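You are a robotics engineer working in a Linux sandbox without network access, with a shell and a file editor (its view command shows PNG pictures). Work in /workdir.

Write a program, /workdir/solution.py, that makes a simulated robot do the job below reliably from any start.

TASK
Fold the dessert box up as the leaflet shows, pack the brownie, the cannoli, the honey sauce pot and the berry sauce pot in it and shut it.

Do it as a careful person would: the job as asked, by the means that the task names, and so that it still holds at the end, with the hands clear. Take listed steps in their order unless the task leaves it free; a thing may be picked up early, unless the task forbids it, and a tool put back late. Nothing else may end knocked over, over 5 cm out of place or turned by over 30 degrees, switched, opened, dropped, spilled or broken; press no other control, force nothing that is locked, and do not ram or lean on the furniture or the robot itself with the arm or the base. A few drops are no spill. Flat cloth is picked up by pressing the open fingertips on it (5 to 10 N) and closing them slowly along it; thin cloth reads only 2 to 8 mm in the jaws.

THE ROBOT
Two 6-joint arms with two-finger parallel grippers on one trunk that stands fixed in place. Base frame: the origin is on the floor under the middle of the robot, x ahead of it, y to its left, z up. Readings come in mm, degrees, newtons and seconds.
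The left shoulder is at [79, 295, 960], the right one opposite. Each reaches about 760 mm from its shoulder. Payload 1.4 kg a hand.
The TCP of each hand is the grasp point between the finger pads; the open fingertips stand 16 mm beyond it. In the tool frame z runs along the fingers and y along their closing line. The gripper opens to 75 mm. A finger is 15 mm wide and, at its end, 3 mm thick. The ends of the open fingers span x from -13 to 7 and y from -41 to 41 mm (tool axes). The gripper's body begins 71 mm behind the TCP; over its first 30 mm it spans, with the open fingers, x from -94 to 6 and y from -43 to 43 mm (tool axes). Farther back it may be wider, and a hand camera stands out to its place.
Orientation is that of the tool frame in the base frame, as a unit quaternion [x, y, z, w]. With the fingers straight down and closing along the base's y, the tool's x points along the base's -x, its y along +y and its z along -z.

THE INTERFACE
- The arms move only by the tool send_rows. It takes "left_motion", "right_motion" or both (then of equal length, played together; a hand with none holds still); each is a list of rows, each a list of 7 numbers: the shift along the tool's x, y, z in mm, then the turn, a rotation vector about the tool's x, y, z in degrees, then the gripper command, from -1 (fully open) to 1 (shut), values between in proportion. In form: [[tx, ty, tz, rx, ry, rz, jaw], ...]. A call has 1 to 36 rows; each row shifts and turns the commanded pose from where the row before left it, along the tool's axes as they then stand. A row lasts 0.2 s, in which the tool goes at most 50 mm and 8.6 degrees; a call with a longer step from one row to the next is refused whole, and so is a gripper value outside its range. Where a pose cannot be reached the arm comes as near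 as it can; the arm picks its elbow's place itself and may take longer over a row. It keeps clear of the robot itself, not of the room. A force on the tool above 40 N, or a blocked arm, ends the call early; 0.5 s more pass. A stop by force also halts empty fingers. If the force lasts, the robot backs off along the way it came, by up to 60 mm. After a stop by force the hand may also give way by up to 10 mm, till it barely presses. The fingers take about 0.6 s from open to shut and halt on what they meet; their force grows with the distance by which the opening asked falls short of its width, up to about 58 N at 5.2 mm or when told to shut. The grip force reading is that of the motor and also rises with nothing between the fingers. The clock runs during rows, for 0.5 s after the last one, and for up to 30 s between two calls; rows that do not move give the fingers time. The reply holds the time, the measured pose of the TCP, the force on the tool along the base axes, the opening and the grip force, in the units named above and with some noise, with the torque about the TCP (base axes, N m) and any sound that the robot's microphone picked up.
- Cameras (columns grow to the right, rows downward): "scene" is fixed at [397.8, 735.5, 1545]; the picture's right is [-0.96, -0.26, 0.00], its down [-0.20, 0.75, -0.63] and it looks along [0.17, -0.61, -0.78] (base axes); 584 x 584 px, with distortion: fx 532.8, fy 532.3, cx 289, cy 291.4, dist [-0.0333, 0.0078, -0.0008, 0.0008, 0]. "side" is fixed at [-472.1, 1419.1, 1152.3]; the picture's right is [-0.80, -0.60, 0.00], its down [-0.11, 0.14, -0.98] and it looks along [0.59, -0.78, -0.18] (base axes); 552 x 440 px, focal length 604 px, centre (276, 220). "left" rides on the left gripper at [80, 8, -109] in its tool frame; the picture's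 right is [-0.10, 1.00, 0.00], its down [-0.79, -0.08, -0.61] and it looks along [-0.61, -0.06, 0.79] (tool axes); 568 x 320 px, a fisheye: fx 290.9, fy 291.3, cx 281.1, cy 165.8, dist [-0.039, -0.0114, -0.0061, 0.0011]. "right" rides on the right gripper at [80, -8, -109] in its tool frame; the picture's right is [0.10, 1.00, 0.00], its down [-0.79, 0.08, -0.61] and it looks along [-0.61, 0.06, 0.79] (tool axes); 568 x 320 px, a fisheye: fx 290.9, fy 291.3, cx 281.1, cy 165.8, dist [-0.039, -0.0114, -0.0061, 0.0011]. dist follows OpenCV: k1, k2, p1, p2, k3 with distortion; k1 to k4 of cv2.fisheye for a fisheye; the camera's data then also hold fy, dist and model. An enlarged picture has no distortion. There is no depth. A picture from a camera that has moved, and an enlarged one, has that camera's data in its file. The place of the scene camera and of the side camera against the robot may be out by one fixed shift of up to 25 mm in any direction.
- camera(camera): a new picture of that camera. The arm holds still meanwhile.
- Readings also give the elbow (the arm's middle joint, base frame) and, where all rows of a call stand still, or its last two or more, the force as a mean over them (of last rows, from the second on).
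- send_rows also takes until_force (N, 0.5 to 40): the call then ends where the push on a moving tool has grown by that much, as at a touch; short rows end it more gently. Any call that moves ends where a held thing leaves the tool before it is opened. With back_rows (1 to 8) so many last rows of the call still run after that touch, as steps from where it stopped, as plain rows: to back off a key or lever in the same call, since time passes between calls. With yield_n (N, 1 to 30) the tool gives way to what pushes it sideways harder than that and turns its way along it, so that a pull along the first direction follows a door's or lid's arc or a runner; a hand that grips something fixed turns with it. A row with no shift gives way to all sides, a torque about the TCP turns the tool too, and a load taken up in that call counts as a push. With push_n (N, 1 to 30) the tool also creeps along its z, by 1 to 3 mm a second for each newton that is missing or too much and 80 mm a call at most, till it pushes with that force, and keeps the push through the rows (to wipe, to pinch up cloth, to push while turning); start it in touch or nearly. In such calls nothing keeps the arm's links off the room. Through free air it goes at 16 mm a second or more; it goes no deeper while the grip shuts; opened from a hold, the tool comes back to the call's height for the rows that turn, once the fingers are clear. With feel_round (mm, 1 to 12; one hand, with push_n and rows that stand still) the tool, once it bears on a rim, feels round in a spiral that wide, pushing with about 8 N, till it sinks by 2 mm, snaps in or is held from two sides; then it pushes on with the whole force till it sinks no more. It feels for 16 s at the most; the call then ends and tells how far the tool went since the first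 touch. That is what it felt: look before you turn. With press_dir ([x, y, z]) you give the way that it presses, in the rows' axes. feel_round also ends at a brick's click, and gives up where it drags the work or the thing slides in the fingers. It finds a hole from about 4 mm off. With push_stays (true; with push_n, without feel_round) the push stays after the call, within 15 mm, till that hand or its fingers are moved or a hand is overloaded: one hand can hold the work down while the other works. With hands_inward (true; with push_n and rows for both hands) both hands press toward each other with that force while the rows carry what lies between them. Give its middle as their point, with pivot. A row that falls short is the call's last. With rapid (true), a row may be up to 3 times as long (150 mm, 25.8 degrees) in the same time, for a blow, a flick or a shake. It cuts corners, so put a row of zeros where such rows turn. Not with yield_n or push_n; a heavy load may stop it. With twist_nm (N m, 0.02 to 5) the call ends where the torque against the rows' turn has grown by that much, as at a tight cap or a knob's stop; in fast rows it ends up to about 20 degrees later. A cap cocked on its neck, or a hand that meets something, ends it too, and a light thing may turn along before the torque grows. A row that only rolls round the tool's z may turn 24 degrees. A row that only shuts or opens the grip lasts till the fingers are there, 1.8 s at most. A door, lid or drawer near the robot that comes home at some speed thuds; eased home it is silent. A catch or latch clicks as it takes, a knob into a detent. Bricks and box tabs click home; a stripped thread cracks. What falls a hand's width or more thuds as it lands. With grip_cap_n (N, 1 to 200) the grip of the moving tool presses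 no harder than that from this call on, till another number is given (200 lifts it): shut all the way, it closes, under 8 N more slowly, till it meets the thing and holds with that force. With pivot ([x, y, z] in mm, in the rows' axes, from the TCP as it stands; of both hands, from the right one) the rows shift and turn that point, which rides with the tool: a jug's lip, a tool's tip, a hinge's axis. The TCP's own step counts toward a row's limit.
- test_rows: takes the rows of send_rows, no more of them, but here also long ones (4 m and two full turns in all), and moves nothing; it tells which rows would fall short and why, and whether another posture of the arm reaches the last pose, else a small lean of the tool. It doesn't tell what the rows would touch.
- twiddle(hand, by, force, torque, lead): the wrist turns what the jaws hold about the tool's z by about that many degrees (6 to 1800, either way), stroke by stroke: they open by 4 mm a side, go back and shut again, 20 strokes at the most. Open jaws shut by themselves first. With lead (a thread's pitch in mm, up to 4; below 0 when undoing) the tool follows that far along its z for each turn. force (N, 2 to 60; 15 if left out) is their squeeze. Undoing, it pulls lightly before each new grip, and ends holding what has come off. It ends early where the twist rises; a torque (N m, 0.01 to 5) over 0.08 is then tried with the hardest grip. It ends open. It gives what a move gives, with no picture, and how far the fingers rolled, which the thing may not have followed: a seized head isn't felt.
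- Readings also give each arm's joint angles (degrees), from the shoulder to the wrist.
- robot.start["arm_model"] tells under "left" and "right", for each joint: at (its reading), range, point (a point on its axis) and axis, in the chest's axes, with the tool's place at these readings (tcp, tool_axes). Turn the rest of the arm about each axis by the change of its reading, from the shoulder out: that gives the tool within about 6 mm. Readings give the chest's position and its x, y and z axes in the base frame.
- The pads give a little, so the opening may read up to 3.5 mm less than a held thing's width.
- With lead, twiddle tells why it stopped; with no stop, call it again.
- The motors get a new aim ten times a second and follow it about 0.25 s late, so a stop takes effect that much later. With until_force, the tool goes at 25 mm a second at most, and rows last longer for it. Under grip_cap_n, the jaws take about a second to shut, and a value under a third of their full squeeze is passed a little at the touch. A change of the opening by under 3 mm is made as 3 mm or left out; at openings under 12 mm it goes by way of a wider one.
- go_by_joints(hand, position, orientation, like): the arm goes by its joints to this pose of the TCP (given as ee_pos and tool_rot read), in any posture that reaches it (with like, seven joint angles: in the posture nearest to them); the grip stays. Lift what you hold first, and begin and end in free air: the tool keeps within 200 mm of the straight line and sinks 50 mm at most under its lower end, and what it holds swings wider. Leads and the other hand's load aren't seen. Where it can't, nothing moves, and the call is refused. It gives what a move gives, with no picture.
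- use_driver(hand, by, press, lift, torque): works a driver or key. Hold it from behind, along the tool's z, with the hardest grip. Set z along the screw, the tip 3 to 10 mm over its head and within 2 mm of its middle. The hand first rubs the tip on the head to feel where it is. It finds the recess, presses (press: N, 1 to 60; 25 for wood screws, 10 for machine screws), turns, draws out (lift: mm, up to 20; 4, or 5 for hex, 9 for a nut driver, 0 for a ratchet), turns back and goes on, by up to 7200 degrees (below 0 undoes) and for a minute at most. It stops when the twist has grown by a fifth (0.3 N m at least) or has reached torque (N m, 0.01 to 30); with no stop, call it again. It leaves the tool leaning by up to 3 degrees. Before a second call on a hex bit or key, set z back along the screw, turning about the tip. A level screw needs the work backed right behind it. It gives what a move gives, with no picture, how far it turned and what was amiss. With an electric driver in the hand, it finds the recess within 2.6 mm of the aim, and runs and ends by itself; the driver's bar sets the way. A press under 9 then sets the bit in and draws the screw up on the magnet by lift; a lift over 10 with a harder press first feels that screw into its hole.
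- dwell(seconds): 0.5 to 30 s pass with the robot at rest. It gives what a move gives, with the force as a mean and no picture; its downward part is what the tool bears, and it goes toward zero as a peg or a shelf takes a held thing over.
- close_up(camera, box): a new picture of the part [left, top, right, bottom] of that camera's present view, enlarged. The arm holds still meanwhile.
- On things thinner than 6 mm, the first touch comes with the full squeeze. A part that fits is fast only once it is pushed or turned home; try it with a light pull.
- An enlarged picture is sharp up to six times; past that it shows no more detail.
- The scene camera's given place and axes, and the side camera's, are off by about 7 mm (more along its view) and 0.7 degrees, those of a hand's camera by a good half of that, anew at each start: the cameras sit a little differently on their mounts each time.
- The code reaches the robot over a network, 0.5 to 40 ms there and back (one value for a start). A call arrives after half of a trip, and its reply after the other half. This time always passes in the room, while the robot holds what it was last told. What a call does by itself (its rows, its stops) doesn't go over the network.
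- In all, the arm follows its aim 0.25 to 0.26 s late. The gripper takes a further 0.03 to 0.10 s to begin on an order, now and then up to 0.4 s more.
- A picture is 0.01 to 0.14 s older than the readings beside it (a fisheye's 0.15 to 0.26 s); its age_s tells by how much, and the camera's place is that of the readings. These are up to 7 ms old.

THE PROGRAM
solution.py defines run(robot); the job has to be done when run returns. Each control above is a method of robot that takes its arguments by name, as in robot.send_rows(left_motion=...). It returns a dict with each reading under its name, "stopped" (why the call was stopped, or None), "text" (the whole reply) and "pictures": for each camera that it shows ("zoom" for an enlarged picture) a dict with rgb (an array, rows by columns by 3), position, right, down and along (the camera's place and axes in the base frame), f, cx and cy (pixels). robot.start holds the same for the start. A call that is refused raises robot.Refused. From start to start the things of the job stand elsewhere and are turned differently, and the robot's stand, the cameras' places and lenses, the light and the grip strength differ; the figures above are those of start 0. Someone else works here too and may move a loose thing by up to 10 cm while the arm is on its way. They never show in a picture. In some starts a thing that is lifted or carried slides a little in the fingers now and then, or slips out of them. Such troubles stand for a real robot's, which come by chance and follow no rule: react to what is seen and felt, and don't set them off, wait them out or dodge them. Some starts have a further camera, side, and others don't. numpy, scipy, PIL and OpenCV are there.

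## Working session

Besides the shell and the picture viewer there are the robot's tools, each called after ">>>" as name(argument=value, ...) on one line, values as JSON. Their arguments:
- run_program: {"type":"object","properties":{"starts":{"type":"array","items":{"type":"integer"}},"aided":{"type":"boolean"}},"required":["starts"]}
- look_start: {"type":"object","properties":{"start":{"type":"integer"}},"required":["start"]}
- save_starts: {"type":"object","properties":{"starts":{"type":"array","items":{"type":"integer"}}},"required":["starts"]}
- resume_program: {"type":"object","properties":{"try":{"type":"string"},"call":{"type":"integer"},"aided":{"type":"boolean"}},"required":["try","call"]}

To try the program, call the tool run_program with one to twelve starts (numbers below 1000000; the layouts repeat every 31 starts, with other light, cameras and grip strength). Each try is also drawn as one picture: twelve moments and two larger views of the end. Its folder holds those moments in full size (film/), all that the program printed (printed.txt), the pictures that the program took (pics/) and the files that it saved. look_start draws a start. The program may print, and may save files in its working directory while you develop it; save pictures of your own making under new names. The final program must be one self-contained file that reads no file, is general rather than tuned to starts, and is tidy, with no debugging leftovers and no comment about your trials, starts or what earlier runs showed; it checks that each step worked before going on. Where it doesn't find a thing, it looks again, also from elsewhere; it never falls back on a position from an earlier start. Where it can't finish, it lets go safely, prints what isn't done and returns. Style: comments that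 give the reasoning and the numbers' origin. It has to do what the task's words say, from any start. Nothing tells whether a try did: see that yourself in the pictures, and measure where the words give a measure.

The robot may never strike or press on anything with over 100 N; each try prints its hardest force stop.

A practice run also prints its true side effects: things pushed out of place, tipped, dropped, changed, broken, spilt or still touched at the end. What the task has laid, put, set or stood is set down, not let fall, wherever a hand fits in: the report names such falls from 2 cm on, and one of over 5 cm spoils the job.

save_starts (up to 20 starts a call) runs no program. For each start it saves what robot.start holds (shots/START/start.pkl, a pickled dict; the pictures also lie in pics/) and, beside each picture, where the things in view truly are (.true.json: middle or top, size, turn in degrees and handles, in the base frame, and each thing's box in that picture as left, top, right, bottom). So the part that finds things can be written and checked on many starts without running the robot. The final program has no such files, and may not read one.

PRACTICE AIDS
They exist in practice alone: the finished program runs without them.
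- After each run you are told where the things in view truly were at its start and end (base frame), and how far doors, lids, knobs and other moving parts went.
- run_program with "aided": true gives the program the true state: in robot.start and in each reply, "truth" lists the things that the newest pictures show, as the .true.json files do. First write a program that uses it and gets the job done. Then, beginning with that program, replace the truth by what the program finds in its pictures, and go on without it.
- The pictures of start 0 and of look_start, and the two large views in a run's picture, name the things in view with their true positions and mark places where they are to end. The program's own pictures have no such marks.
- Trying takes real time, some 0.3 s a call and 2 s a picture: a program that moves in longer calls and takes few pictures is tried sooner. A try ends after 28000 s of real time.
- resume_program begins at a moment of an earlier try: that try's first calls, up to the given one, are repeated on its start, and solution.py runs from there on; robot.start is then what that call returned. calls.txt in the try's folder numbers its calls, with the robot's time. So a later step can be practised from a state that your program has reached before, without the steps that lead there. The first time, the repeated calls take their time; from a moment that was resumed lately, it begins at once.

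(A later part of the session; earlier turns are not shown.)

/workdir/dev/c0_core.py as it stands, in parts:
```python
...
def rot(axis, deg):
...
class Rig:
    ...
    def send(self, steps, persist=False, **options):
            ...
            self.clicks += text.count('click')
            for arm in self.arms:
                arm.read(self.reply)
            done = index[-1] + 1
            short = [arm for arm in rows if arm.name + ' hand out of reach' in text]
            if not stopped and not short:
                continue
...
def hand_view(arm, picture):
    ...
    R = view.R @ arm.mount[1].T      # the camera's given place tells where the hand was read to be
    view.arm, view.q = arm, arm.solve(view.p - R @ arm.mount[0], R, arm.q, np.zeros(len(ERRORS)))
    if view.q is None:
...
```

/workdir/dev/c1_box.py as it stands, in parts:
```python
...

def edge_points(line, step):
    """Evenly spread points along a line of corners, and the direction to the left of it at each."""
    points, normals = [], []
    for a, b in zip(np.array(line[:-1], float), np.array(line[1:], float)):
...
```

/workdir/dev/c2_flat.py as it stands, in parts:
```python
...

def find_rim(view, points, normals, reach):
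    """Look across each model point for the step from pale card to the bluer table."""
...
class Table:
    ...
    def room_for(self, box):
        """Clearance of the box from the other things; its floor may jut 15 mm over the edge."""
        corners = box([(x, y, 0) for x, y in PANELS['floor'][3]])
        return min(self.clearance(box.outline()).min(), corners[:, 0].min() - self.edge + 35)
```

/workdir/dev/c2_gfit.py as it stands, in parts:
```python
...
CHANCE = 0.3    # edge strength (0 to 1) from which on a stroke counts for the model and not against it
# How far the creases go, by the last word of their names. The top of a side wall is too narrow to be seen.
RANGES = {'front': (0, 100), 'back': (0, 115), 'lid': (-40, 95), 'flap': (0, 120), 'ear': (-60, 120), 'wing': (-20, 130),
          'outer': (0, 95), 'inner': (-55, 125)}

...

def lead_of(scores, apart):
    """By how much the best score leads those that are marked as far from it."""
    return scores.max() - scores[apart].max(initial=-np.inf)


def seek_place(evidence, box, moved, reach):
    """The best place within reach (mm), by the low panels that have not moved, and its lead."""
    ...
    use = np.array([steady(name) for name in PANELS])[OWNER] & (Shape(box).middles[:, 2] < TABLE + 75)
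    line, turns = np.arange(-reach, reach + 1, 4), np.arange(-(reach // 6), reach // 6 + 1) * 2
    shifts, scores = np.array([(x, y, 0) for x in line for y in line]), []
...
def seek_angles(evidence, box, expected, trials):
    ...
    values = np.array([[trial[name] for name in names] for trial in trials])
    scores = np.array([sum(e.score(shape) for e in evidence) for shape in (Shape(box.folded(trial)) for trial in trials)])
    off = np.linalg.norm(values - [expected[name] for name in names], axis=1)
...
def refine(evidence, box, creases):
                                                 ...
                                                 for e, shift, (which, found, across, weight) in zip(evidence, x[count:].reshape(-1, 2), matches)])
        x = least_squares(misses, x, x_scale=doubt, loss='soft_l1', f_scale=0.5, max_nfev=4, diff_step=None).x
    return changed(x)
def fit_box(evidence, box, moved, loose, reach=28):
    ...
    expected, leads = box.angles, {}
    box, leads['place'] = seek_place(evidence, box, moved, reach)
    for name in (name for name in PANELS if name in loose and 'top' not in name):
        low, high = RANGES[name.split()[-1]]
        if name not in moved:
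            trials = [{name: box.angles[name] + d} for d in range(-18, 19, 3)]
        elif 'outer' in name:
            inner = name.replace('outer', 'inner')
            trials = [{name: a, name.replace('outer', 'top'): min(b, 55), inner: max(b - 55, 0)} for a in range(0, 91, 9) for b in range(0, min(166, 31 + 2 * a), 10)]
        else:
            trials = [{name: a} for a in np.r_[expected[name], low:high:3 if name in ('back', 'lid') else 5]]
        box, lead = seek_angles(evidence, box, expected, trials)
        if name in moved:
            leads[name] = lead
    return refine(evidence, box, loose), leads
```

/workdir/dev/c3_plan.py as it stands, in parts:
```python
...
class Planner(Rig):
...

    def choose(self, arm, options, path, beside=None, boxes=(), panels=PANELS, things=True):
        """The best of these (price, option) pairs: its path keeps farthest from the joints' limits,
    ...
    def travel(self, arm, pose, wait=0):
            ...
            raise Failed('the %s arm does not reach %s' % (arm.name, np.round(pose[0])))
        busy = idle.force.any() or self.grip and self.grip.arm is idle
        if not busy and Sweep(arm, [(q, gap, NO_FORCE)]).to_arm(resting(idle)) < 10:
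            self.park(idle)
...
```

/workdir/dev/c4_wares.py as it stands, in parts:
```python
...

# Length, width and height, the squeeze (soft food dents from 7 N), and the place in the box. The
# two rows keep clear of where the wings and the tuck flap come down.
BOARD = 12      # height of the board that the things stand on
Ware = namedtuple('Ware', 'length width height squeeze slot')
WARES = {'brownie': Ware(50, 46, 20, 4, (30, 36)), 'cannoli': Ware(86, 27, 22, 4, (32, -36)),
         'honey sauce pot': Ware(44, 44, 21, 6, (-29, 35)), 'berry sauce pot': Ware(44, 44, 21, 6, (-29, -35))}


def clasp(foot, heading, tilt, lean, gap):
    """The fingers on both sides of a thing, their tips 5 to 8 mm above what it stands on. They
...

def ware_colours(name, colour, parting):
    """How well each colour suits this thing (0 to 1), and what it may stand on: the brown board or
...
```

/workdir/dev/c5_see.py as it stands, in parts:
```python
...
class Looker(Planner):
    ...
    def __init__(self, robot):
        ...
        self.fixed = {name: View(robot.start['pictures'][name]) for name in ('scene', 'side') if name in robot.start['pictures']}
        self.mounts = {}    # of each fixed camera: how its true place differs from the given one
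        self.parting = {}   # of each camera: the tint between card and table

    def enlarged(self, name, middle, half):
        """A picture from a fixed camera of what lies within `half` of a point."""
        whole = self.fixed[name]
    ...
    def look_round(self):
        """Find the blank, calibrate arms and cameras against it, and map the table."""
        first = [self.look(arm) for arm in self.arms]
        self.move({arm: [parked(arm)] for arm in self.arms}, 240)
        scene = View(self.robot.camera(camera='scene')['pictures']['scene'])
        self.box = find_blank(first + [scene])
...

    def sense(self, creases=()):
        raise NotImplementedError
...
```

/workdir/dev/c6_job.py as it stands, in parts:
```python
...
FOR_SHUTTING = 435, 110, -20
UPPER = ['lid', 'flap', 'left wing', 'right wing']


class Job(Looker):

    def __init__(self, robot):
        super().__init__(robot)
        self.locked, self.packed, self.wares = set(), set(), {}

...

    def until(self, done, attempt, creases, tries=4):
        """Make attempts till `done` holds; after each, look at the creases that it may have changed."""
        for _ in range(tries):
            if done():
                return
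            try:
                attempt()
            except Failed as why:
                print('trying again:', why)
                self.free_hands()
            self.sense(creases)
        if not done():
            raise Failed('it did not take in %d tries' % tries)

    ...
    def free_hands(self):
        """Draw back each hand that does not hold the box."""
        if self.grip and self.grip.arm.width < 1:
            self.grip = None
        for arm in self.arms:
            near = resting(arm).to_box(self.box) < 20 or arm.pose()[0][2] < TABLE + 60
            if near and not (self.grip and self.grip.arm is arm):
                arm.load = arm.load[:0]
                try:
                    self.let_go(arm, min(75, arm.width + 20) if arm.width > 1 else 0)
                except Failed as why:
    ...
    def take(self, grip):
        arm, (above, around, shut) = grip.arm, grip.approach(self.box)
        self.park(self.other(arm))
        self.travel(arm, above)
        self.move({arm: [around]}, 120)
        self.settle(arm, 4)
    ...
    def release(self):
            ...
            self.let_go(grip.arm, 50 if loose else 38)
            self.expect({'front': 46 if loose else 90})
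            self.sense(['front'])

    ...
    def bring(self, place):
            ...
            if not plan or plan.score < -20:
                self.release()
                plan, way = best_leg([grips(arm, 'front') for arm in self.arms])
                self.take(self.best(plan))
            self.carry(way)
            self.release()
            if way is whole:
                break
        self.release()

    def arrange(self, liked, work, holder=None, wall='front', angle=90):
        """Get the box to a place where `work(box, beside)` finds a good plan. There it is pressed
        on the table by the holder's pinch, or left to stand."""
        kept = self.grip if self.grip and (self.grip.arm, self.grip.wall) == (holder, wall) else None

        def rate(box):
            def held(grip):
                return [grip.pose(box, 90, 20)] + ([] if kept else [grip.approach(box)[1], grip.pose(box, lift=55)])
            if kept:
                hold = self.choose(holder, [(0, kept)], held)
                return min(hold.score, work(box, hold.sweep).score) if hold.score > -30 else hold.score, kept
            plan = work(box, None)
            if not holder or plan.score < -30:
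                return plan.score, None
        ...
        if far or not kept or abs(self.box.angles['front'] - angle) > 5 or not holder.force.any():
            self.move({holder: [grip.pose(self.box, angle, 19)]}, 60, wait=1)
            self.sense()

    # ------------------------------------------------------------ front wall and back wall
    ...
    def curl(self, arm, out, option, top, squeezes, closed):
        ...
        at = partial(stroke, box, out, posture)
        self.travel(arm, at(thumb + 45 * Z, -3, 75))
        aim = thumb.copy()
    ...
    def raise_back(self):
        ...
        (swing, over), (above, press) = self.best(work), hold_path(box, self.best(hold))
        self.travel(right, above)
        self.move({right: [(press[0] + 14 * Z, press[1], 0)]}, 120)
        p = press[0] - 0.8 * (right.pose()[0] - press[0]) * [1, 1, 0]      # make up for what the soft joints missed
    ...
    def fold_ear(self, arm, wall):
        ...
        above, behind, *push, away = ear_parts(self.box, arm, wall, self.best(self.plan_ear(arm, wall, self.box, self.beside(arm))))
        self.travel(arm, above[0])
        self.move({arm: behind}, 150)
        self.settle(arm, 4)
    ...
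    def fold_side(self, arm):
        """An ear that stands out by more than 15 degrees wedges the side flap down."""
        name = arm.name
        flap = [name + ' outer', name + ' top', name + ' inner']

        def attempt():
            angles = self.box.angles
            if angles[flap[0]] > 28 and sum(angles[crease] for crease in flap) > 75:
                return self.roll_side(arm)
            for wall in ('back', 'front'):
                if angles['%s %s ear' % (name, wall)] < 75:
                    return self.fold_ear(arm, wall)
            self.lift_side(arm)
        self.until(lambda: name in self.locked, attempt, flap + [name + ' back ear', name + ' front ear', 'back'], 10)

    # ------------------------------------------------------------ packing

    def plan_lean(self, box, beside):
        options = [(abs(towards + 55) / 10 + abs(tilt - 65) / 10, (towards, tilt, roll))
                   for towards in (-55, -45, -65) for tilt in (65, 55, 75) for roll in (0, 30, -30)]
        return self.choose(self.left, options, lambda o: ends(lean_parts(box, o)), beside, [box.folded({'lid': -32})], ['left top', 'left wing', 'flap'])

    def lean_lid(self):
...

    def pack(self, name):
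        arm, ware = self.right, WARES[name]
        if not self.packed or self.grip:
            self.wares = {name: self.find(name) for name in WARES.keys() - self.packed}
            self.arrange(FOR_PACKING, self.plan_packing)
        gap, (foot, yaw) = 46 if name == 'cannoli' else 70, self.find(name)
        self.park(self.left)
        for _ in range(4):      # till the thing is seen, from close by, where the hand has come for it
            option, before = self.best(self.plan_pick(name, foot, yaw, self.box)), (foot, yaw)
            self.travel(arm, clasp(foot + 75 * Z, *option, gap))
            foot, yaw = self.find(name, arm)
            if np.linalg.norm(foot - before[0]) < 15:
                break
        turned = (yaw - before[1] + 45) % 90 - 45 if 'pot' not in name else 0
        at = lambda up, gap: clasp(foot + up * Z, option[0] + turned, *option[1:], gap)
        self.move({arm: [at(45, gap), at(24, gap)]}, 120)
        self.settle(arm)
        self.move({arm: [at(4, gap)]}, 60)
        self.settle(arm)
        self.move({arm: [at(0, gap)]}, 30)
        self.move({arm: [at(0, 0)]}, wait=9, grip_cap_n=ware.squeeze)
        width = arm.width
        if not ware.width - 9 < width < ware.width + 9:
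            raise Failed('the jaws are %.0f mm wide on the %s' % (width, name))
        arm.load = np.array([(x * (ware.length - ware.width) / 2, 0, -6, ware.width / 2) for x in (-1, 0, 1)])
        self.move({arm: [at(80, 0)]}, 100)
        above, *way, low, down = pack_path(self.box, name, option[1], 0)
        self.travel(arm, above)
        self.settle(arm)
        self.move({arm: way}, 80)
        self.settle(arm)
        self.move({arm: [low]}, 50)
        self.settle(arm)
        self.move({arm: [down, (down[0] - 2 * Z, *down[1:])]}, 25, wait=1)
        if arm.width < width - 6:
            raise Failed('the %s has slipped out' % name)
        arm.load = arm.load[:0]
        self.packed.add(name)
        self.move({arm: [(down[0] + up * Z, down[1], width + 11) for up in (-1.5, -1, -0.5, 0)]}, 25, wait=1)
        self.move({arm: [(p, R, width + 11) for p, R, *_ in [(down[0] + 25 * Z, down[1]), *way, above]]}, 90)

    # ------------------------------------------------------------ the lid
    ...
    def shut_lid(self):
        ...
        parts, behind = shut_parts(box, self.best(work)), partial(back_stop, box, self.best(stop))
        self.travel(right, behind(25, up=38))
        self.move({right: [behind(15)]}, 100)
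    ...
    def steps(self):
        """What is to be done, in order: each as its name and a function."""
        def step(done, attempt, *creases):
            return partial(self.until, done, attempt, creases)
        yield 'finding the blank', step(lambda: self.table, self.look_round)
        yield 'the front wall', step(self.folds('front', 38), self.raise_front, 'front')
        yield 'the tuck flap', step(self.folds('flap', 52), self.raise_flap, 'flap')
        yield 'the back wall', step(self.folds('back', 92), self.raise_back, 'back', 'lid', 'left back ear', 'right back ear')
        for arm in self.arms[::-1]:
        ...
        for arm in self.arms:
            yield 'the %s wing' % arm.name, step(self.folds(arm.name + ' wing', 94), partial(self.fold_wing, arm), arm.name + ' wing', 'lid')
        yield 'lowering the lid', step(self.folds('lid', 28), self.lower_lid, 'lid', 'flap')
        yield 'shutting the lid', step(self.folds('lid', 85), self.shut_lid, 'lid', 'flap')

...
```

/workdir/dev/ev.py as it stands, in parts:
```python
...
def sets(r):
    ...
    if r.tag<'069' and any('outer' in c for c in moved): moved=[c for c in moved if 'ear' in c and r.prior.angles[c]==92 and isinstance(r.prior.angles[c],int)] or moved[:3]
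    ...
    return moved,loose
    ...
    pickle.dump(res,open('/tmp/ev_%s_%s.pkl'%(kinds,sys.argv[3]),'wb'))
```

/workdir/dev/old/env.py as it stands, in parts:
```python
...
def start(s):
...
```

View /tmp/m.png

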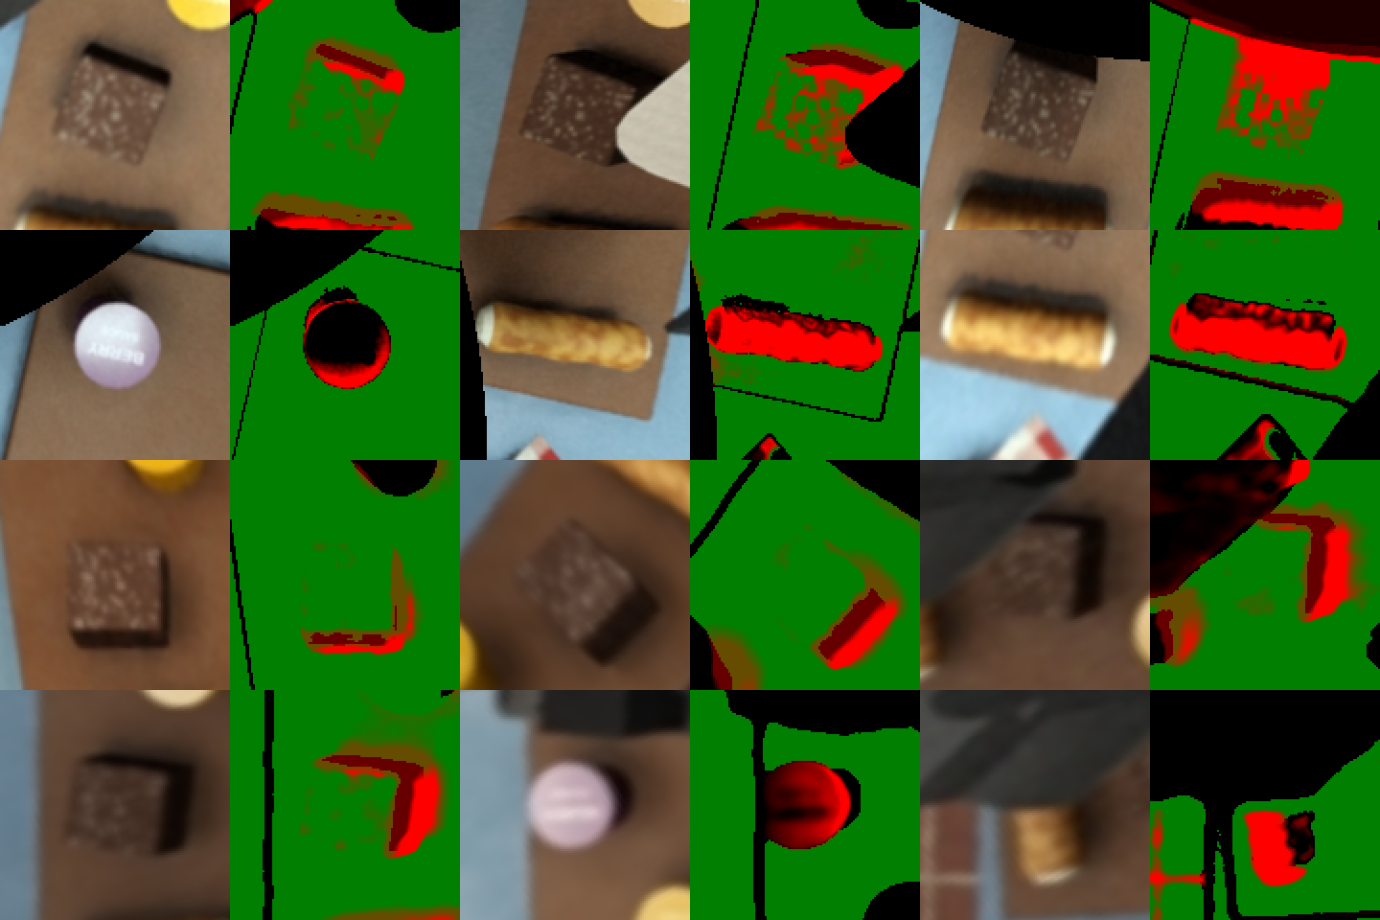

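```bash
cd /workdir; export OMP_NUM_THREADS=1 OPENBLAS_NUM_THREADS=1; python3 - <<'E'
s=open('/workdir/dev/c4_wares.py').read()
s=s[:s.index('def ware_colours')]+'''def ramp(value, low, high):
    return np.clip((value - low) / (high - low), 0, 1)


def ware_colours(name, colour, parting):
    """How well each spot of a map suits this thing (0 to 1), and how well the ground round it: the
    brown board or the table. Colours count against the board's, which takes out the camera's cast.
    The pots' lids may glare nearly white; the brownie differs from the board only by its sugar."""
    level = np.log(colour + 5, dtype=np.float32)
    warm = parting - tint(colour)
    board = (warm > 0.4) & (warm < 1.3) & (np.abs(level @ [0.5, -1, 0.5] - 0.03) < 0.13) & (colour[..., 1] > 25)
    around = cv2.blur(np.dstack([level, np.ones_like(level[..., 0])]) * board[..., None], (81, 81))
    red, green, blue = np.moveaxis(level - around[..., :3] / (around[..., 3:] + 1e-6), -1, 0)
    purple = (red + blue) / 2 - green
    if name == 'brownie':
        grain = np.sqrt(np.abs(cv2.cornerMinEigenVal(cv2.GaussianBlur(level[..., 1], (0, 0), 0.8), 5)))
        suits = ramp(grain / np.percentile(np.r_[grain[board], 1], 35), 1.8, 3.5) * ramp(warm, 0.15, 0.3) * ramp(-np.abs(purple), -0.2, -0.1)
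        suits *= ramp(-green, -0.55, -0.35)
    elif name == 'berry sauce pot':
        suits = ramp(purple, -0.06, 0) * ramp(-warm, -0.45, -0.3) * np.maximum(ramp(green, 0.2, 0.4), ramp(purple, 0.1, 0.2))
    else:
        suits = np.maximum(ramp(green, 0.2, 0.4) * ramp(warm, 0.15, 0.3), ramp(green - blue, 0.12, 0.3)) * ramp(-purple, -0.08, 0)
    return np.float32(suits), np.float32((board | sort_colours(colour, parting)[0]) * (1 - suits))


def find_ware(view, parting, name, middle, reach, headings=range(0, 180, 10)):
    """Where within reach of a point the thing's top is best filled by its looks and has bare ground
    round it. Gives how well (0 to 1), its foot, and the heading of its long side."""
    ware, cell, best = WARES[name], 1 if reach < 20 else 2, (0, None, None)
    rise = ware.height / 2 if name == 'cannoli' else ware.height
    line = np.arange(-reach - 60, reach + 61, cell)
    grid = np.stack(np.broadcast_arrays(middle[0] + line[:, None], middle[1] + line, TABLE + BOARD + rise), -1)
    suits, ground = ware_colours(name, from_above(view, grid), parting)
    slant = (view.p - middle)[:2] / (view.p - middle)[2]        # the foot shows shifted towards the camera

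    def filled(points):
        shape = np.zeros((2 * (70 // cell) + 1,) * 2, np.uint8)
        return cv2.fillConvexPoly(shape, cv2.convexHull(np.int32((points[:, ::-1] / cell + 70 // cell) * 16)), 1, shift=4)
    for heading in [0] if 'pot' in name else headings:
        if 'pot' in name:
            top = ware.width / 2 * np.array([(cos(a), sin(a)) for a in range(0, 360, 15)])
        else:
            top = np.array(list(product((-0.5, 0.5), repeat=2))) * (ware.length, ware.width) @ rot(Z, heading)[:2, :2].T
        whole = filled(np.vstack([top, 0.9 * top + (2 * rise - ware.height + 3) * slant]))
        ring = cv2.dilate(whole, cv2.getStructuringElement(cv2.MORPH_ELLIPSE, (16 // cell + 1,) * 2)) - whole
        inner = slice(60 // cell, -60 // cell)
        fit = np.prod([cv2.filter2D(v, -1, np.float32(k / k.sum()))[inner, inner] for v, k in ((suits, filled(top)), (ground, ring))], 0)
        if fit.max() > best[0]:
            best = fit.max(), grid[inner, inner].reshape(-1, 3)[fit.argmax()] - rise * Z, heading
    return best if cell == 1 or not best[0] else find_ware(view, parting, name, best[1], 10, best[2] + np.arange(-10, 11, 2))
'''
open('/workdir/dev/c4_wares.py','w').write(s)
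E
cat >> dev/evw.py <<'E'
    print('hand views'); st={k:[] for k in WARES}
    for s in (21,6,1,14,24,19,3,9,12,17,28,0):
        r=Rec(files(68,s)[0]); r2=Rec(files(68,s)[2]); r.state['T']=r2.state['T']; r.things={**r2.things,**r.things}
        for v in r.views:
            v.p,v.R=camera_place(v,r2.arms['right'].errors); out=[]
            for k in WARES:
                t=tw(r,k); px=v.project(t[0]); vis=v.inside(px,35) and np.hypot(px[0]-281,px[1]-166)<230 and (px[1]<110 or abs(px[0]-284)<45 and px[1]<220)
                res=find_ware(v,r2.state['parting']['right'],k,np.array([470,-200,752]),320)
                if res[1] is not None: st[k].append((vis,res[0],np.linalg.norm(res[1]-t[0]),np.linalg.norm(v.p-t[0])))
    for k,a in st.items():
        a=np.array(a); ok=a[:,2]<14; print(k,'vis',int(a[:,0].sum()),'right: scores',np.sort(a[ok,1]*100).astype(int),'wrong top',np.sort(a[~ok,1]*100).astype(int)[-6:],'vis&wrong',(~ok&(a[:,0]>0)).sum())
E
sed -i 's/np.array(\[500,-50,0\]),300/np.array([470,-200,752]),320/' dev/evw.py; python3 dev/evw.py; python3 /tmp/w.py
```

```text
36 right br 0.72(-4,-3,-2) ca 0.77(0,-6,-2) ho 0.92(-1,-3) be 0.92(-3,-2)
36 scene br 0.63(-4,-1,0) ca 0.66(-3,-5,0) ho 0.91(-3,-3) be 0.94(-3,-1)
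37 right br 0.60(-3,0,2)
39 right ca 0.75(-3,1,-2)
41 right ho 0.89(-1,-2)
43 right be 0.87(0,1)
21 br 0.49(210,-290,-16) ca 0.26(182,9,16) ho 0.15(337,-81) be 0.79(2,-4) 0.9s
6 br 0.74(8,-1,-7) ca 0.80(4,-0,-1) ho 0.83(-0,-2) be 0.77(1,-3) 0.9s
1 br 0.60(-12,-15,7) ca 0.83(2,-2,-1) ho 0.63(7,-2) be 0.42(8,-6) 0.9s
14 br 0.54(297,-365,5) ca 0.47(-2,-29,3) ho 0.70(6,-6) be 0.23(-65,190) 1.0s
24 br 0.65(-3,9,-9) ca 0.81(1,-3,1) ho 0.87(1,-8) be 0.73(-2,-5) 0.9s
19 br 0.64(1,-1,6) ca 0.76(1,-2,2) ho 0.95(1,-1) be 0.94(0,-2) 0.9s
3 br 0.70(13,12,-27) ca 0.77(2,-0,-1) ho 0.78(-1,-5) be 0.79(1,-3) 0.9s
9 br 0.48(-6,16,41) ca 0.56(-3,6,-1) ho 0.80(-0,-3) be 0.28(56,314) 0.9s
12 br 0.53(-1,22,14) ca 0.47(7,158,86) ho 0.91(0,-4) be 0.92(-2,-1) 0.9s
17 br 0.60(-2,15,-23) ca 0.85(1,-4,-1) ho 0.87(3,-4) be 0.85(-1,-5) 0.9s
28 br 0.69(-0,0,-6) ca 0.85(2,-3,-0) ho 0.98(0,-2) be 0.24(19,-122) 1.0s
0 br 0.66(-2,3,-2) ca 0.79(-1,-3,0) ho 0.64(139,-34) be 0.19(127,179) 0.9s
[ 278. -436.  762.] [650. -11. 763.]
hand views
brownie vis 1 right: scores [24 50 59 64 65 67 71 78 81] wrong top [36 42 44 47 57 65] vis&wrong 0
cannoli vis 0 right: scores [43 45 49 50 57 61 62 67] wrong top [51 55 57 58 59 59] vis&wrong 0
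honey sauce pot vis 3 right: scores [42 58 66 66 74 79 86 88 90 90 91 91 92 93 93 95 95 96] wrong top [57 58 60 61 62 69] vis&wrong 0
berry sauce pot vis 0 right: scores [53 55 68 71 74 77 78 78 80 81 82 85 88] wrong top [38 38 42 42 46 49] vis&wrong 0
```

View /tmp/m.png

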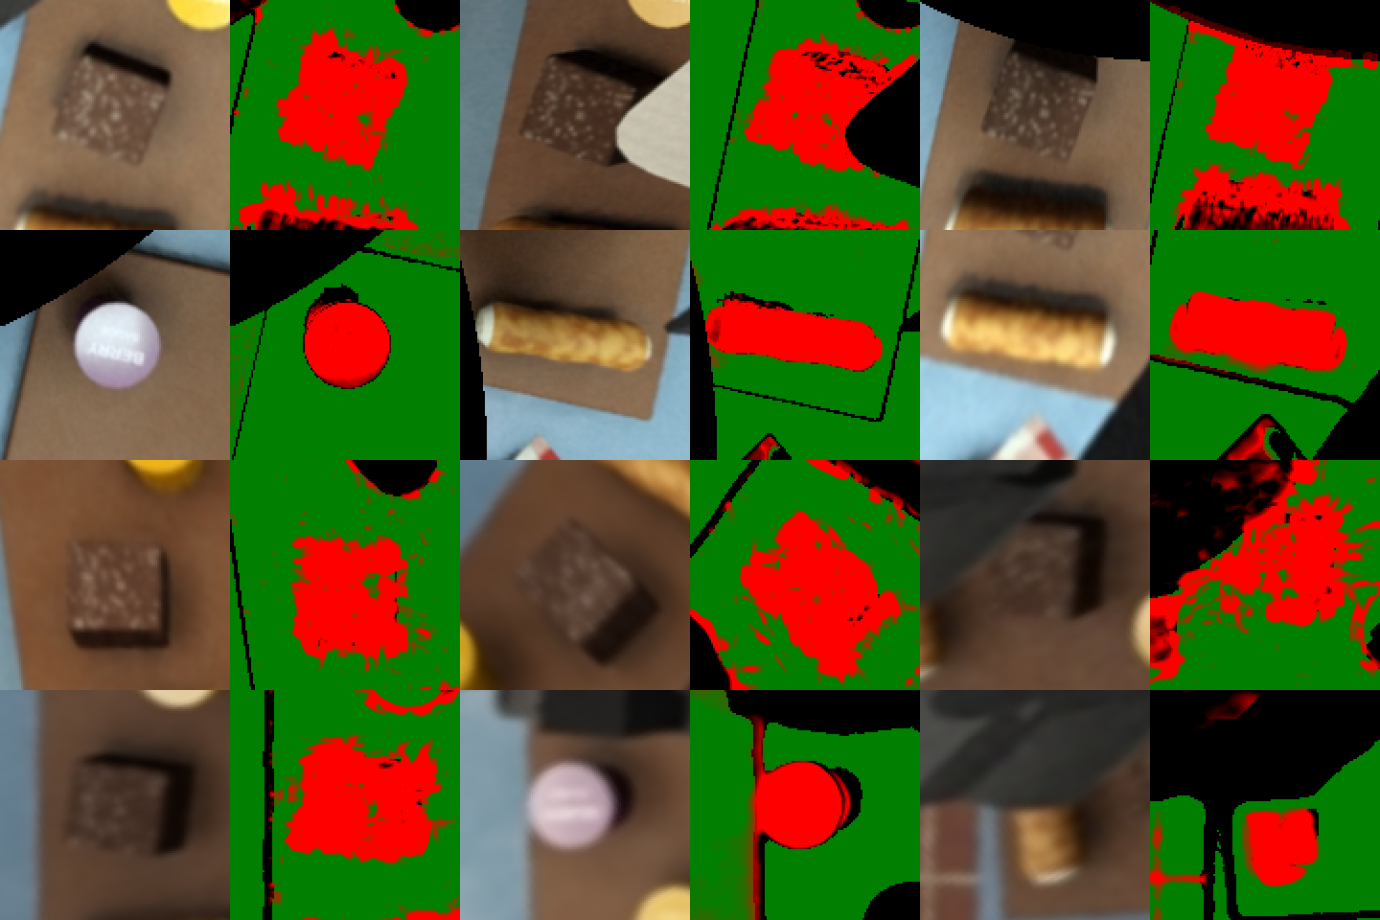

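```bash
cd /workdir; export OMP_NUM_THREADS=1 OPENBLAS_NUM_THREADS=1; python3 - <<'E'
exec(open('/workdir/dev/edit.py').read())
f='c4_wares.py'
sub(f,"cv2.GaussianBlur(level[..., 1], (0, 0), 0.8), 5)))","cv2.GaussianBlur(colour[..., 1], (0, 0), 0.8), 5)))")
sub(f,"np.r_[grain[board], 1], 35), 1.8, 3.5)","np.r_[grain[board], 99], 35), 1.8, 3.5)")
sub(f,"suits *= ramp(-green, -0.55, -0.35)","suits *= ramp(-green, -0.6, -0.4) * ramp(green, -0.9, -0.6) * ramp(blue - green, -0.2, -0.08)")
sub(f,"""    return best if cell == 1 or not best[0] else find_ware(view, parting, name, best[1], 10, best[2] + np.arange(-10, 11, 2))
""","""    score, foot, heading = best
    if score and cell > 1:
        return find_ware(view, parting, name, foot, 10, heading + np.arange(-10, 11, 2))
    if score:       # a thing that has slipped may stand on the table itself
        circle = foot + 40 * np.array([(cos(a), sin(a), 0) for a in range(0, 360, 15)])
        if sort_colours(from_above(view, circle[None]), parting)[0].mean() > 0.6:
            foot = foot - BOARD * np.r_[slant, 1]
    return score, foot, heading
""")
sub(f,"slant = (view.p - middle)[:2] / (view.p - middle)[2] ","slant = (view.p - middle)[:2] / (view.p[2] - grid[0, 0, 2]) ")

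f='c2_gfit.py'
sub(f,'''def lead_of(scores, apart):
    """By how much the best score leads those that are marked as far from it."""
    return scores.max() - scores[apart].max(initial=-np.inf)


''','''def agreement(evidence, box):
    """The mean strength of the edges under the strokes that are in view; few strokes tell little."""
    shape, total, count = Shape(box), 2.0, 4.0
    for e in evidence:
        (_, way, weight), (row, column, shown) = e.trace(shape), e.look_up(shape.middles)
        total, count = total + (shown * weight * e.broad[way, row, column]).sum(), count + (shown * weight).sum()
    return total / count


''')
sub(f,"line, turns = np.arange(-reach, reach + 1, 4), np.arange(-(reach // 6), reach // 6 + 1) * 2","line, turns = np.arange(-reach, reach + 1, 4 + reach // 50), np.arange(-4, 5) * 2 if reach < 50 else np.arange(-30, 31, 3)")
sub(f,"""    for name in (name for name in PANELS if name in loose and 'top' not in name):
        low, high = RANGES[name.split()[-1]]
        if name not in moved:
            trials = [{name: box.angles[name] + d} for d in range(-18, 19, 3)]
        elif 'outer' in name:
            inner = name.replace('outer', 'inner')
            trials = [{name: a, name.replace('outer', 'top'): min(b, 55), inner: max(b - 55, 0)} for a in range(0, 91, 9) for b in range(0, min(166, 31 + 2 * a), 10)]
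        else:
            trials = [{name: a} for a in np.r_[expected[name], low:high:3 if name in ('back', 'lid') else 5]]
        box, lead = seek_angles(evidence, box, expected, trials)
        if name in moved:
            leads[name] = lead
""","""    for name in (name for name in PANELS if name in loose and 'top' not in name):
        if name not in moved:
            box = seek_angles(evidence, box, expected, [{name: box.angles[name] + d} for d in range(-18, 19, 3)])[0]
        elif 'outer' in name:       # a side flap bends at its narrow top first, and the more the higher it stands
            box, leads[name] = seek_angles(evidence, box, expected, [
                {name: a, name.replace('outer', 'top'): min(b, 55), name.replace('outer', 'inner'): max(b - 55, 0)}
                for a in range(0, 91, 9) for b in range(0, min(166, 31 + 2 * a), 10)])
        else:
            angles = np.r_[expected[name], np.arange(*RANGES[name.split()[-1]])]
            box, leads[name] = seek_angles(evidence, box, expected, [{name: a} for a in angles])
""")
sub(f,"""# How far the creases go, by the last word of their names. The top of a side wall is too narrow to be seen.
RANGES = {'front': (0, 100), 'back': (0, 115), 'lid': (-40, 95), 'flap': (0, 120), 'ear': (-60, 120), 'wing': (-20, 130),
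          'outer': (0, 95), 'inner': (-55, 125)}""","""# How far the creases go and in what steps they are searched, by the last word of their names.
RANGES = {'front': (0, 100, 5), 'back': (0, 115, 3), 'lid': (-40, 95, 3), 'flap': (0, 120, 5), 'ear': (-60, 120, 5),
          'wing': (-20, 130, 5)}""")
sub(f,", max_nfev=4, diff_step=None)",", max_nfev=4)")
sub(f,"""    scores = np.array([sum(e.score(shape)""","""    scores = np.array([sum(e.score(shape)""")
sub('ev.py',"    loose=[","    if r.tag<'069': moved=[c for c in moved if 'top' not in c and 'inner' not in c]\n    loose=[")
sub('ev.py',"(c in moved or abs","(c.replace('top','outer').replace('inner','outer') in moved or abs")
sub('ev.py',"n=len(E)))","n=len(E),agree=agreement(E,b)))\n            if len(sys.argv[2])>3:\n                rng=np.random.default_rng(len(res)); a=rng.uniform(0,360); p=r.prior.at(r.prior.place+[70*cos(a),70*sin(a),rng.uniform(-15,15)]); b2=fit_box(E,p,moved,loose)[0]; t=time.process_time(); b3=fit_box(E,p,moved,loose,108)[0]; res[-1].update(wrong=agreement(E,b2),wide=(agreement(E,b3),np.linalg.norm((b3.place-r.true.place)),time.process_time()-t))")
E
python3 dev/evw.py | cut -c1-150 | sed -n '1,6p;19,30p'; rm /tmp/ev_*; python3 dev/ev.py 68 sxxx 0 1 & python3 dev/ev.py 68 sxxx 6 24; wait; python3 - <<'E'
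import pickle,glob,numpy as np
np.set_printoptions(precision=2,suppress=True,linewidth=200)
res=sum([pickle.load(open(f,'rb')) for f in glob.glob('/tmp/ev_sxxx*')],[])
q=[0,2,10,50,90,98,100]
print('agree',np.percentile([r['agree'] for r in res],q)); print('wrong',np.percentile([r['wrong'] for r in res],q)); w=np.array([r['wide'] for r in res]); print('wide ok',(w[:,1]<8).mean(),w[:,2].mean(),'agree of wrong wide',np.sort(w[w[:,1]>8,0]))
print([(r['tag'],round(r['agree'],2),round(r['leads']['place'])) for r in res if r['agree']<.5])
E
```

```text
36 right br 0.79(-2,-4,2) ca 0.77(0,-6,-2) ho 0.93(-1,-3) be 0.92(-3,-2)
36 scene br 0.57(-3,-2,0) ca 0.66(-3,-5,0) ho 0.90(-3,-3) be 0.94(-3,-2)
37 right br 0.55(-2,0,0)
39 right ca 0.75(-3,1,-2)
41 right ho 0.87(-1,-1)
43 right be 0.83(0,1)
[ 278. -436.  762.] [650. -11. 763.]
hand views
brownie vis 1 right: scores [27 30 32 49 57 62 66 66 72 75 78 82] wrong top [28 30 32 32 32 34] vis&wrong 0
cannoli vis 0 right: scores [43 45 49 51 57 61 63 67] wrong top [51 55 57 58 59 59] vis&wrong 0
honey sauce pot vis 3 right: scores [42 57 65 67 74 80 87 89 90 91 91 92 93 93 94 95 95 96] wrong top [54 57 61 61 62 70] vis&wrong 0
berry sauce pot vis 0 right: scores [49 53 68 71 74 77 77 78 81 81 82 86 88] wrong top [38 39 40 42 47 51] vis&wrong 0
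agree [0.53 0.57 0.6  0.64 0.67 0.68 0.7 ]
wrong [0.11 0.13 0.17 0.26 0.36 0.43 0.61]
wide ok 0.9850746268656716 0.854884788589552 agree of wrong wide [0.35 0.58]
[]
```

```bash
cd /workdir; export OMP_NUM_THREADS=1 OPENBLAS_NUM_THREADS=1; python3 - <<'E'
exec(open('/workdir/dev/edit.py').read())
f='c4_wares.py'
sub(f,"""# Length, width and height, the squeeze (soft food dents from 7 N), and the place in the box. The
# two rows keep clear of where the wings and the tuck flap come down.
BOARD = 12      # height of the board that the things stand on
Ware = namedtuple('Ware', 'length width height squeeze slot')
WARES = {'brownie': Ware(50, 46, 20, 4, (30, 36)), 'cannoli': Ware(86, 27, 22, 4, (32, -36)),
         'honey sauce pot': Ware(44, 44, 21, 6, (-29, 35)), 'berry sauce pot': Ware(44, 44, 21, 6, (-29, -35))}
""","""BOARD = 12      # height of the board that the things stand on
# Length, width and height; the squeeze (soft food dents from 7 N); the place in the box, clear of
# where the wings and the tuck flap come down; and the likeness that other things do not reach.
Ware = namedtuple('Ware', 'length width height squeeze slot likeness')
WARES = {'brownie': Ware(50, 46, 20, 4, (30, 36), 0.45), 'cannoli': Ware(86, 27, 22, 4, (32, -36), 0.62),
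         'honey sauce pot': Ware(44, 44, 21, 6, (-29, 35), 0.72), 'berry sauce pot': Ware(44, 44, 21, 6, (-29, -35), 0.6)}
""")
f='c5_see.py'
s=open('/workdir/dev/'+f).read()
s=s[:s.index('    def sense(self')]+'''    def evidence(self, view):
        balls = [arm_balls(arm, arm.q, arm.width) for arm in self.arms]
        return Evidence(view, self.parting[view.name], [np.concatenate(part) for part in zip(*balls)])

    def sense(self, moved=(), stay=False):
        """Fit the box to the fixed cameras' pictures. While something is in doubt, a free hand goes
        to look as well, unless the hands must stay. A side flap goes by its outer wall's name."""
        believed, flaps = self.box, [name.replace('outer', part) for name in moved for part in ('top', 'inner')]
        fixed = ['floor'] + [name for name in PANELS if name.split()[0] in self.locked and 'wing' not in name]
        fixed += ['front', 'back'] if self.locked else ['front'] if self.grip else []
        loose = [name for name, angle in believed.angles.items() if name not in fixed and (
            name in [*moved, *flaps] or abs(angle) > 3 or name in UPPER and believed.angles['back'] > 20)]
        free = sorted((arm for arm in self.arms if not (stay or self.busy(arm))), key=lambda arm: resting(arm).to_box(believed))
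        from_hands = []
        for arm, around in [(arm, around) for around in (-25, 25) for arm in free][:2] + [(None, None)]:
            evidence = from_hands + [self.evidence(self.enlarged(name, self.box([20, 0, 60]), 240 if self.locked else 290))
                                     for name in self.mounts]
            self.box, leads = fit_box(evidence, believed, moved, loose)
            if agreement(evidence, self.box) < 0.47:     # a right fit has about 0.63, a wrong one 0.3
                self.box, leads = max((self.box, leads), fit_box(evidence, believed, moved, loose, 114),
                                      key=lambda fit: agreement(evidence, fit[0]))
                leads['floor'] *= agreement(evidence, self.box) > 0.47
            doubtful = min(leads, key=leads.get)
            if leads[doubtful] > (3 if doubtful == 'floor' else 5) or not arm:
                break
            point = self.box.on(doubtful, EDGES[doubtful][0].mean(0))
            view = self.watch(arm, (point + self.box([0, 0, 60])) / 2, 350, around * arm.side)
            from_hands += [self.evidence(view)] if view else []
        if self.grip:
            self.grip.at = self.box.tip(self.grip.arm)[int(self.grip.wall == 'front')]

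    def approach(self, arm, pose):
        """Travel to a pose by the box, and make sure that nobody has moved the box meanwhile."""
        self.travel(arm, pose)
        believed = self.box
        self.sense(stay=True)
        if np.linalg.norm(self.box.place - believed.place) > 15:
            raise Failed('the box has been moved')
        self.box = believed

    def spot(self, name, view, middle, reach):
        """Note where this thing shows in a picture. Where it is expected, a fainter likeness will do."""
        score, foot, heading = find_ware(view, self.parting[view.name], name, middle, reach)
        found = score > WARES[name].likeness * (0.7 if reach < 40 else 1) and self.box.distance(foot[None], ['floor']) > 15
        if found:
            self.wares[name] = foot, heading
        return found

    def find(self, names):
        """Find these things in the right arm's reach: by the scene camera, then by looking round with that hand."""
        arm, wanted = self.right, set(names)
        area = np.array([470, -200, TABLE])
        for side in self.arms:
            self.park(side)
        for place in (None, 'known', (0, 0), (0, 160), (0, -160), (130, 0), (-110, 0)):
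            if place is None:
                view = self.enlarged('scene', area, 330) if 'scene' in self.mounts else None
            else:
                known = np.mean([foot for foot, _ in self.wares.values()] or [area], 0)
                view = self.watch(arm, known if place == 'known' else area + [*place, 0], 330, 0, 62)
            wanted -= {name for name in wanted if view and self.spot(name, view, area, 330)}
            if not wanted:
                return
        raise Failed('not in sight: ' + ', '.join(wanted))
'''
open('/workdir/dev/'+f,'w').write(s)
sub(f,"""        self.parting = {}   # of each camera: the tint between card and table
""","""        self.parting = {}   # of each camera: the tint between card and table
        self.locked = set()     # the side walls that have clicked home
        self.wares = {}     # of each thing seen: its foot and heading
""")
sub(f,"""        first = [self.look(arm) for arm in self.arms]
        self.move({arm: [parked(arm)] for arm in self.arms}, 240)
""","""        for arm in self.arms:
            arm.errors = np.zeros(len(ERRORS))
        first = [self.look(arm) for arm in self.arms]
        self.move({arm: [parked(arm)] for arm in self.arms}, 240)
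""")
sub(f,"""        self.mounts = {}
        for name in self.fixed:""","""        if blank_moved(self.box, scene, View(self.robot.camera(camera='scene')['pictures']['scene'])):
            raise Failed('the blank has been moved')
        self.mounts = {}
        for name in self.fixed:""")
sub('c2_flat.py','''def find_rim(view''','''def blank_moved(box, before, after):
    """Whether card and table have changed places round the blank between two pictures of one camera."""
    change = np.abs(tint(from_above(before)) - tint(from_above(after))) > 0.2
    change = cv2.morphologyEx(np.uint8(change), cv2.MORPH_OPEN, np.ones((3, 3), np.uint8))
    return (change * cv2.dilate(covered(box), np.ones((11, 11), np.uint8))).sum() * CELL ** 2 > 3500


def find_rim(view''')
sub('c0_core.py',"    view.arm, view.q = arm, arm.solve(","    view.name, view.arm = arm.name, arm\n    view.q = arm.solve(")
sub('c2_gfit.py',"leads['place']","leads['floor']")
sub('evs.py',"'place':'P'","'floor':'P'"); sub('evs.py',"['place']","['floor']")
sub('c1_box.py',"\n\ndef edge_points","UPPER = ['lid', 'flap', 'left wing', 'right wing']\n\n\ndef edge_points")
f='c3_plan.py'
sub(f,"""        busy = idle.force.any() or self.grip and self.grip.arm is idle
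        if not busy and Sweep""","""        if not self.busy(idle) and Sweep""")
sub(f,"    def choose(self","""    def busy(self, arm):
        return arm.force.any() or len(arm.load) or self.grip and self.grip.arm is arm

    def choose(self""")

f='c6_job.py'
sub(f,"UPPER = ['lid', 'flap', 'left wing', 'right wing']\n","")
sub(f,"self.locked, self.packed, self.wares = set(), set(), {}","self.packed = set()")
sub(f,'''    def until(self, done, attempt, creases, tries=4):
        """Make attempts till `done` holds; after each, look at the creases that it may have changed."""
        for _ in range(tries):
            if done():
                return
            try:
                attempt()
            except Failed as why:
                print('trying again:', why)
                self.free_hands()
            self.sense(creases)
        if not done():
''','''    def attempt(self, action, creases):
        """Do something, then look at the creases that it may have changed."""
        try:
            action()
            if self.grip and self.grip.arm.width < 1:
                raise Failed('the box has slipped out of the hand')
        except Failed as why:
            print('trying again:', why)
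            self.free_hands()
        if self.table:
            self.sense(creases)

    def until(self, done, action, *creases, tries=6):
        for _ in range(tries):
            if not done():
                self.attempt(action, creases)
        if not done():
''')
sub(f,"""        if self.grip and self.grip.arm.width < 1:
            self.grip = None
        for arm in self.arms:
""","""        if self.grip and self.grip.arm.width < 1:
            self.grip = None
        for arm in self.arms if self.table else []:
""")
sub(f,"""        self.park(self.other(arm))
        self.travel(arm, above)
        self.move({arm: [around]}, 120)""","""        self.park(self.other(arm))
        self.approach(arm, above)
        self.move({arm: [around]}, 120)""")
sub(f,"""            self.expect({'front': 46 if loose else 90})
            self.sense(['front'])""","""            self.expect({'front': 50 if loose else 90})
            self.sense(['front'] if loose else [])""")
sub(f,"""            self.move({holder: [grip.pose(self.box, angle, 19)]}, 60, wait=1)
            self.sense()""","""            self.move({holder: [grip.pose(self.box, angle, 19)]}, 60, wait=1)
            self.expect({'front': angle})
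            self.sense()""")
sub(f,"self.travel(arm, at(thumb + 45 * Z, -3, 75))","self.approach(arm, at(thumb + 45 * Z, -3, 75))")
sub(f,"        self.travel(right, above)\n        self.move({right: [(press[0]","        self.approach(right, above)\n        self.move({right: [(press[0]")
sub(f,'''        name = arm.name
        flap = [name + ' outer', name + ' top', name + ' inner']

        def attempt():
            angles = self.box.angles
            if angles[flap[0]] > 28 and sum(angles[crease] for crease in flap) > 75:
                return self.roll_side(arm)
            for wall in ('back', 'front'):
                if angles['%s %s ear' % (name, wall)] < 75:
                    return self.fold_ear(arm, wall)
            self.lift_side(arm)
        self.until(lambda: name in self.locked, attempt, flap + [name + ' back ear', name + ' front ear', 'back'], 10)
''','''        name = arm.name
        outer, ears = name + ' outer', {wall: '%s %s ear' % (name, wall) for wall in ('back', 'front')}

        def lifted():
            angles = self.box.angles
            return angles[outer] > 28 and angles[outer] + angles[name + ' top'] + angles[name + ' inner'] > 75
        for _ in range(12):
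            out = [wall for wall, ear in ears.items() if self.box.angles[ear] < 75]
            if lifted():
                self.attempt(partial(self.roll_side, arm), [outer])
            elif out:
                self.attempt(partial(self.fold_ear, arm, out[0]), [ears[out[0]]])
            else:
                self.attempt(partial(self.lift_side, arm), [outer])
                if not lifted():
                    self.sense(list(ears.values()))
            if name in self.locked:
                return
        raise Failed('the %s wall has not locked' % name)
''')
sub(f,"""            self.wares = {name: self.find(name) for name in WARES.keys() - self.packed}
            self.arrange(FOR_PACKING, self.plan_packing)
        gap, (foot, yaw) = 46 if name == 'cannoli' else 70, self.find(name)
        self.park(self.left)
        for _ in range(4):      # till the thing is seen, from close by, where the hand has come for it
            option, before = self.best(self.plan_pick(name, foot, yaw, self.box)), (foot, yaw)
            self.travel(arm, clasp(foot + 75 * Z, *option, gap))
            foot, yaw = self.find(name, arm)
            if np.linalg.norm(foot - before[0]) < 15:
                break
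        turned = (yaw - before[1] + 45) % 90 - 45 if 'pot' not in name else 0
        at = lambda up, gap: clasp(foot + up * Z, option[0] + turned, *option[1:], gap)
        self.move({arm: [at(45, gap), at(24, gap)]}, 120)
        self.settle(arm)
        self.move({arm: [at(4, gap)]}, 60)
        self.settle(arm)
        self.move({arm: [at(0, gap)]}, 30)
        self.move({arm: [at(0, 0)]}, wait=9, grip_cap_n=ware.squeeze)
        width = arm.width
        if not ware.width - 9 < width < ware.width + 9:
            raise Failed('the jaws are %.0f mm wide on the %s' % (width, name))
        arm.load = np.array([(x * (ware.length - ware.width) / 2, 0, -6, ware.width / 2) for x in (-1, 0, 1)])
        self.move({arm: [at(80, 0)]}, 100)
        above, *way, low, down = pack_path(self.box, name, option[1], 0)
        self.travel(arm, above)
        self.settle(arm)
        self.move({arm: way}, 80)
        self.settle(arm)
        self.move({arm: [low]}, 50)
        self.settle(arm)
        self.move({arm: [down, (down[0] - 2 * Z, *down[1:])]}, 25, wait=1)
        if arm.width < width - 6:
            raise Failed('the %s has slipped out' % name)
        arm.load = arm.load[:0]
        self.packed.add(name)
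        self.move({arm: [(down[0] + up * Z, down[1], width + 11) for up in (-1.5, -1, -0.5, 0)]}, 25, wait=1)
        self.move({arm: [(p, R, width + 11) for p, R, *_ in [(down[0] + 25 * Z, down[1]), *way, above]]}, 90)
""","""            self.release()
            self.find(WARES.keys() - self.packed)
            self.arrange(FOR_PACKING, self.plan_packing)
        tilt = self.pick(name)
        width, (above, *way, low, down) = arm.width, pack_path(self.box, name, tilt, 0)
        self.travel(arm, above)
        self.settle(arm)
        if arm.width < ware.width - 9:
            raise Failed('the %s has slipped out' % name)
        self.packed.add(name)       # from here on, it can only come down in the box
        try:
            for path, speed in ((way, 80), ([low], 50)):
                self.move({arm: path}, speed)
                self.settle(arm)
            self.move({arm: [down, (down[0] - 2 * Z, *down[1:])]}, 25, wait=1)
        except Failed as why:
            print('setting the %s down: %s' % (name, why))
        arm.load, (p, R) = arm.load[:0], arm.true(arm.goal)[:2]
        self.move({arm: [(p + up * Z, R, width + 11) for up in (0.5, 1, 1.5, 2)]}, 25, wait=1)
        higher = [step for step in [(down[0] + 25 * Z, down[1]), *way] if step[0][2] > p[2] + 10]
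        self.move({arm: [(p, R, width + 11) for p, R, *_ in higher + [above]]}, 90)
""")
sub(f,'''    def pack(self, name):
        arm, ware = self.right, WARES[name]
        if not self.packed or self.grip:
''','''    def pick(self, name):
        """Take a thing up, having seen it twice on the way down; returns the hand's tilt."""
        arm, ware, gap = self.right, WARES[name], 46 if name == 'cannoli' else 70
        option, planned = self.best(self.plan_pick(name, *self.wares[name], self.box)), self.wares[name][1]

        def at(up, gap):
            foot, heading = self.wares[name]
            return clasp(foot + up * Z, option[0] + (heading - planned + 45) % 90 - 45, *option[1:], gap)
        self.park(self.left)
        self.travel(arm, drawn_back(at(0, gap), 85))
        for back in (85, 45):
            self.move({arm: [drawn_back(at(0, gap), back)]}, 100, wait=1)
            if not self.spot(name, self.look(arm), self.wares[name][0], 22):
                raise Failed('the %s is not where it was' % name)
        self.move({arm: [at(24, gap)]}, 100)
        self.settle(arm)
        self.move({arm: [at(4, gap)]}, 60)
        self.settle(arm)
        self.move({arm: [at(0, gap)]}, 30)
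        self.move({arm: [at(0, 0)]}, wait=9, grip_cap_n=ware.squeeze)
        if not ware.width - 9 < arm.width < ware.width + 9:
            raise Failed('the jaws are %.0f mm wide on the %s' % (arm.width, name))
        arm.load = np.array([(x * (ware.length - ware.width) / 2, 0, -6, ware.width / 2) for x in (-1, 0, 1)])
        self.move({arm: [at(80, 0)]}, 100)
        return option[1]

    def pack(self, name):
        """Before the first thing, and after a try that failed, the things are sought anew."""
        arm, ware = self.right, WARES[name]
        again, self.tried = not self.packed or self.tried == name, name
        if again:
''')
sub(f,"self.packed = set()","self.packed, self.tried = set(), None")
sub(f,"""            if near and not (self.grip and self.grip.arm is arm):
                arm.load = arm.load[:0]
""","""            arm.load = arm.load[:0]
            if near and not (self.grip and self.grip.arm is arm):
""")
sub(f,"        self.travel(arm, above[0])\n        self.move({arm: over}, 100)","        self.approach(arm, above[0])\n        self.move({arm: over}, 100)")
sub(f,"self.travel(right, behind(25, up=38))","self.approach(right, behind(25, up=38))")
sub(f,"""        def step(done, attempt, *creases):
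            return partial(self.until, done, attempt, creases)
""","""        step = partial(partial, self.until)
""")
sub(f,"self.raise_back, 'back', 'lid', 'left back ear', 'right back ear')","self.raise_back, 'back', 'left back ear', 'right back ear')")
sub(f,"arm.name + ' wing', 'lid')","arm.name + ' wing')")
sub(f,"self.lower_lid, 'lid', 'flap')","self.lower_lid, 'lid')")
sub(f,"self.shut_lid, 'lid', 'flap')","self.shut_lid, 'lid', 'flap')")
E
grep -n "def free_hands" -A16 dev/c6_job.py
```

```text
47:    def free_hands(self):
48-        """Draw back each hand that does not hold the box."""
49-        if self.grip and self.grip.arm.width < 1:
50-            self.grip = None
51-        for arm in self.arms if self.table else []:
52-            near = resting(arm).to_box(self.box) < 20 or arm.pose()[0][2] < TABLE + 60
53-            arm.load = arm.load[:0]
54-            if near and not (self.grip and self.grip.arm is arm):
55-                try:
56-                    self.let_go(arm, min(75, arm.width + 20) if arm.width > 1 else 0)
57-                except Failed as why:
58-                    print('drawing back:', why)
59-
60-    def best(self, plan):
61-        if plan.score < -25:
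62-            raise Failed('no posture keeps clear')
63-        return plan.option
```

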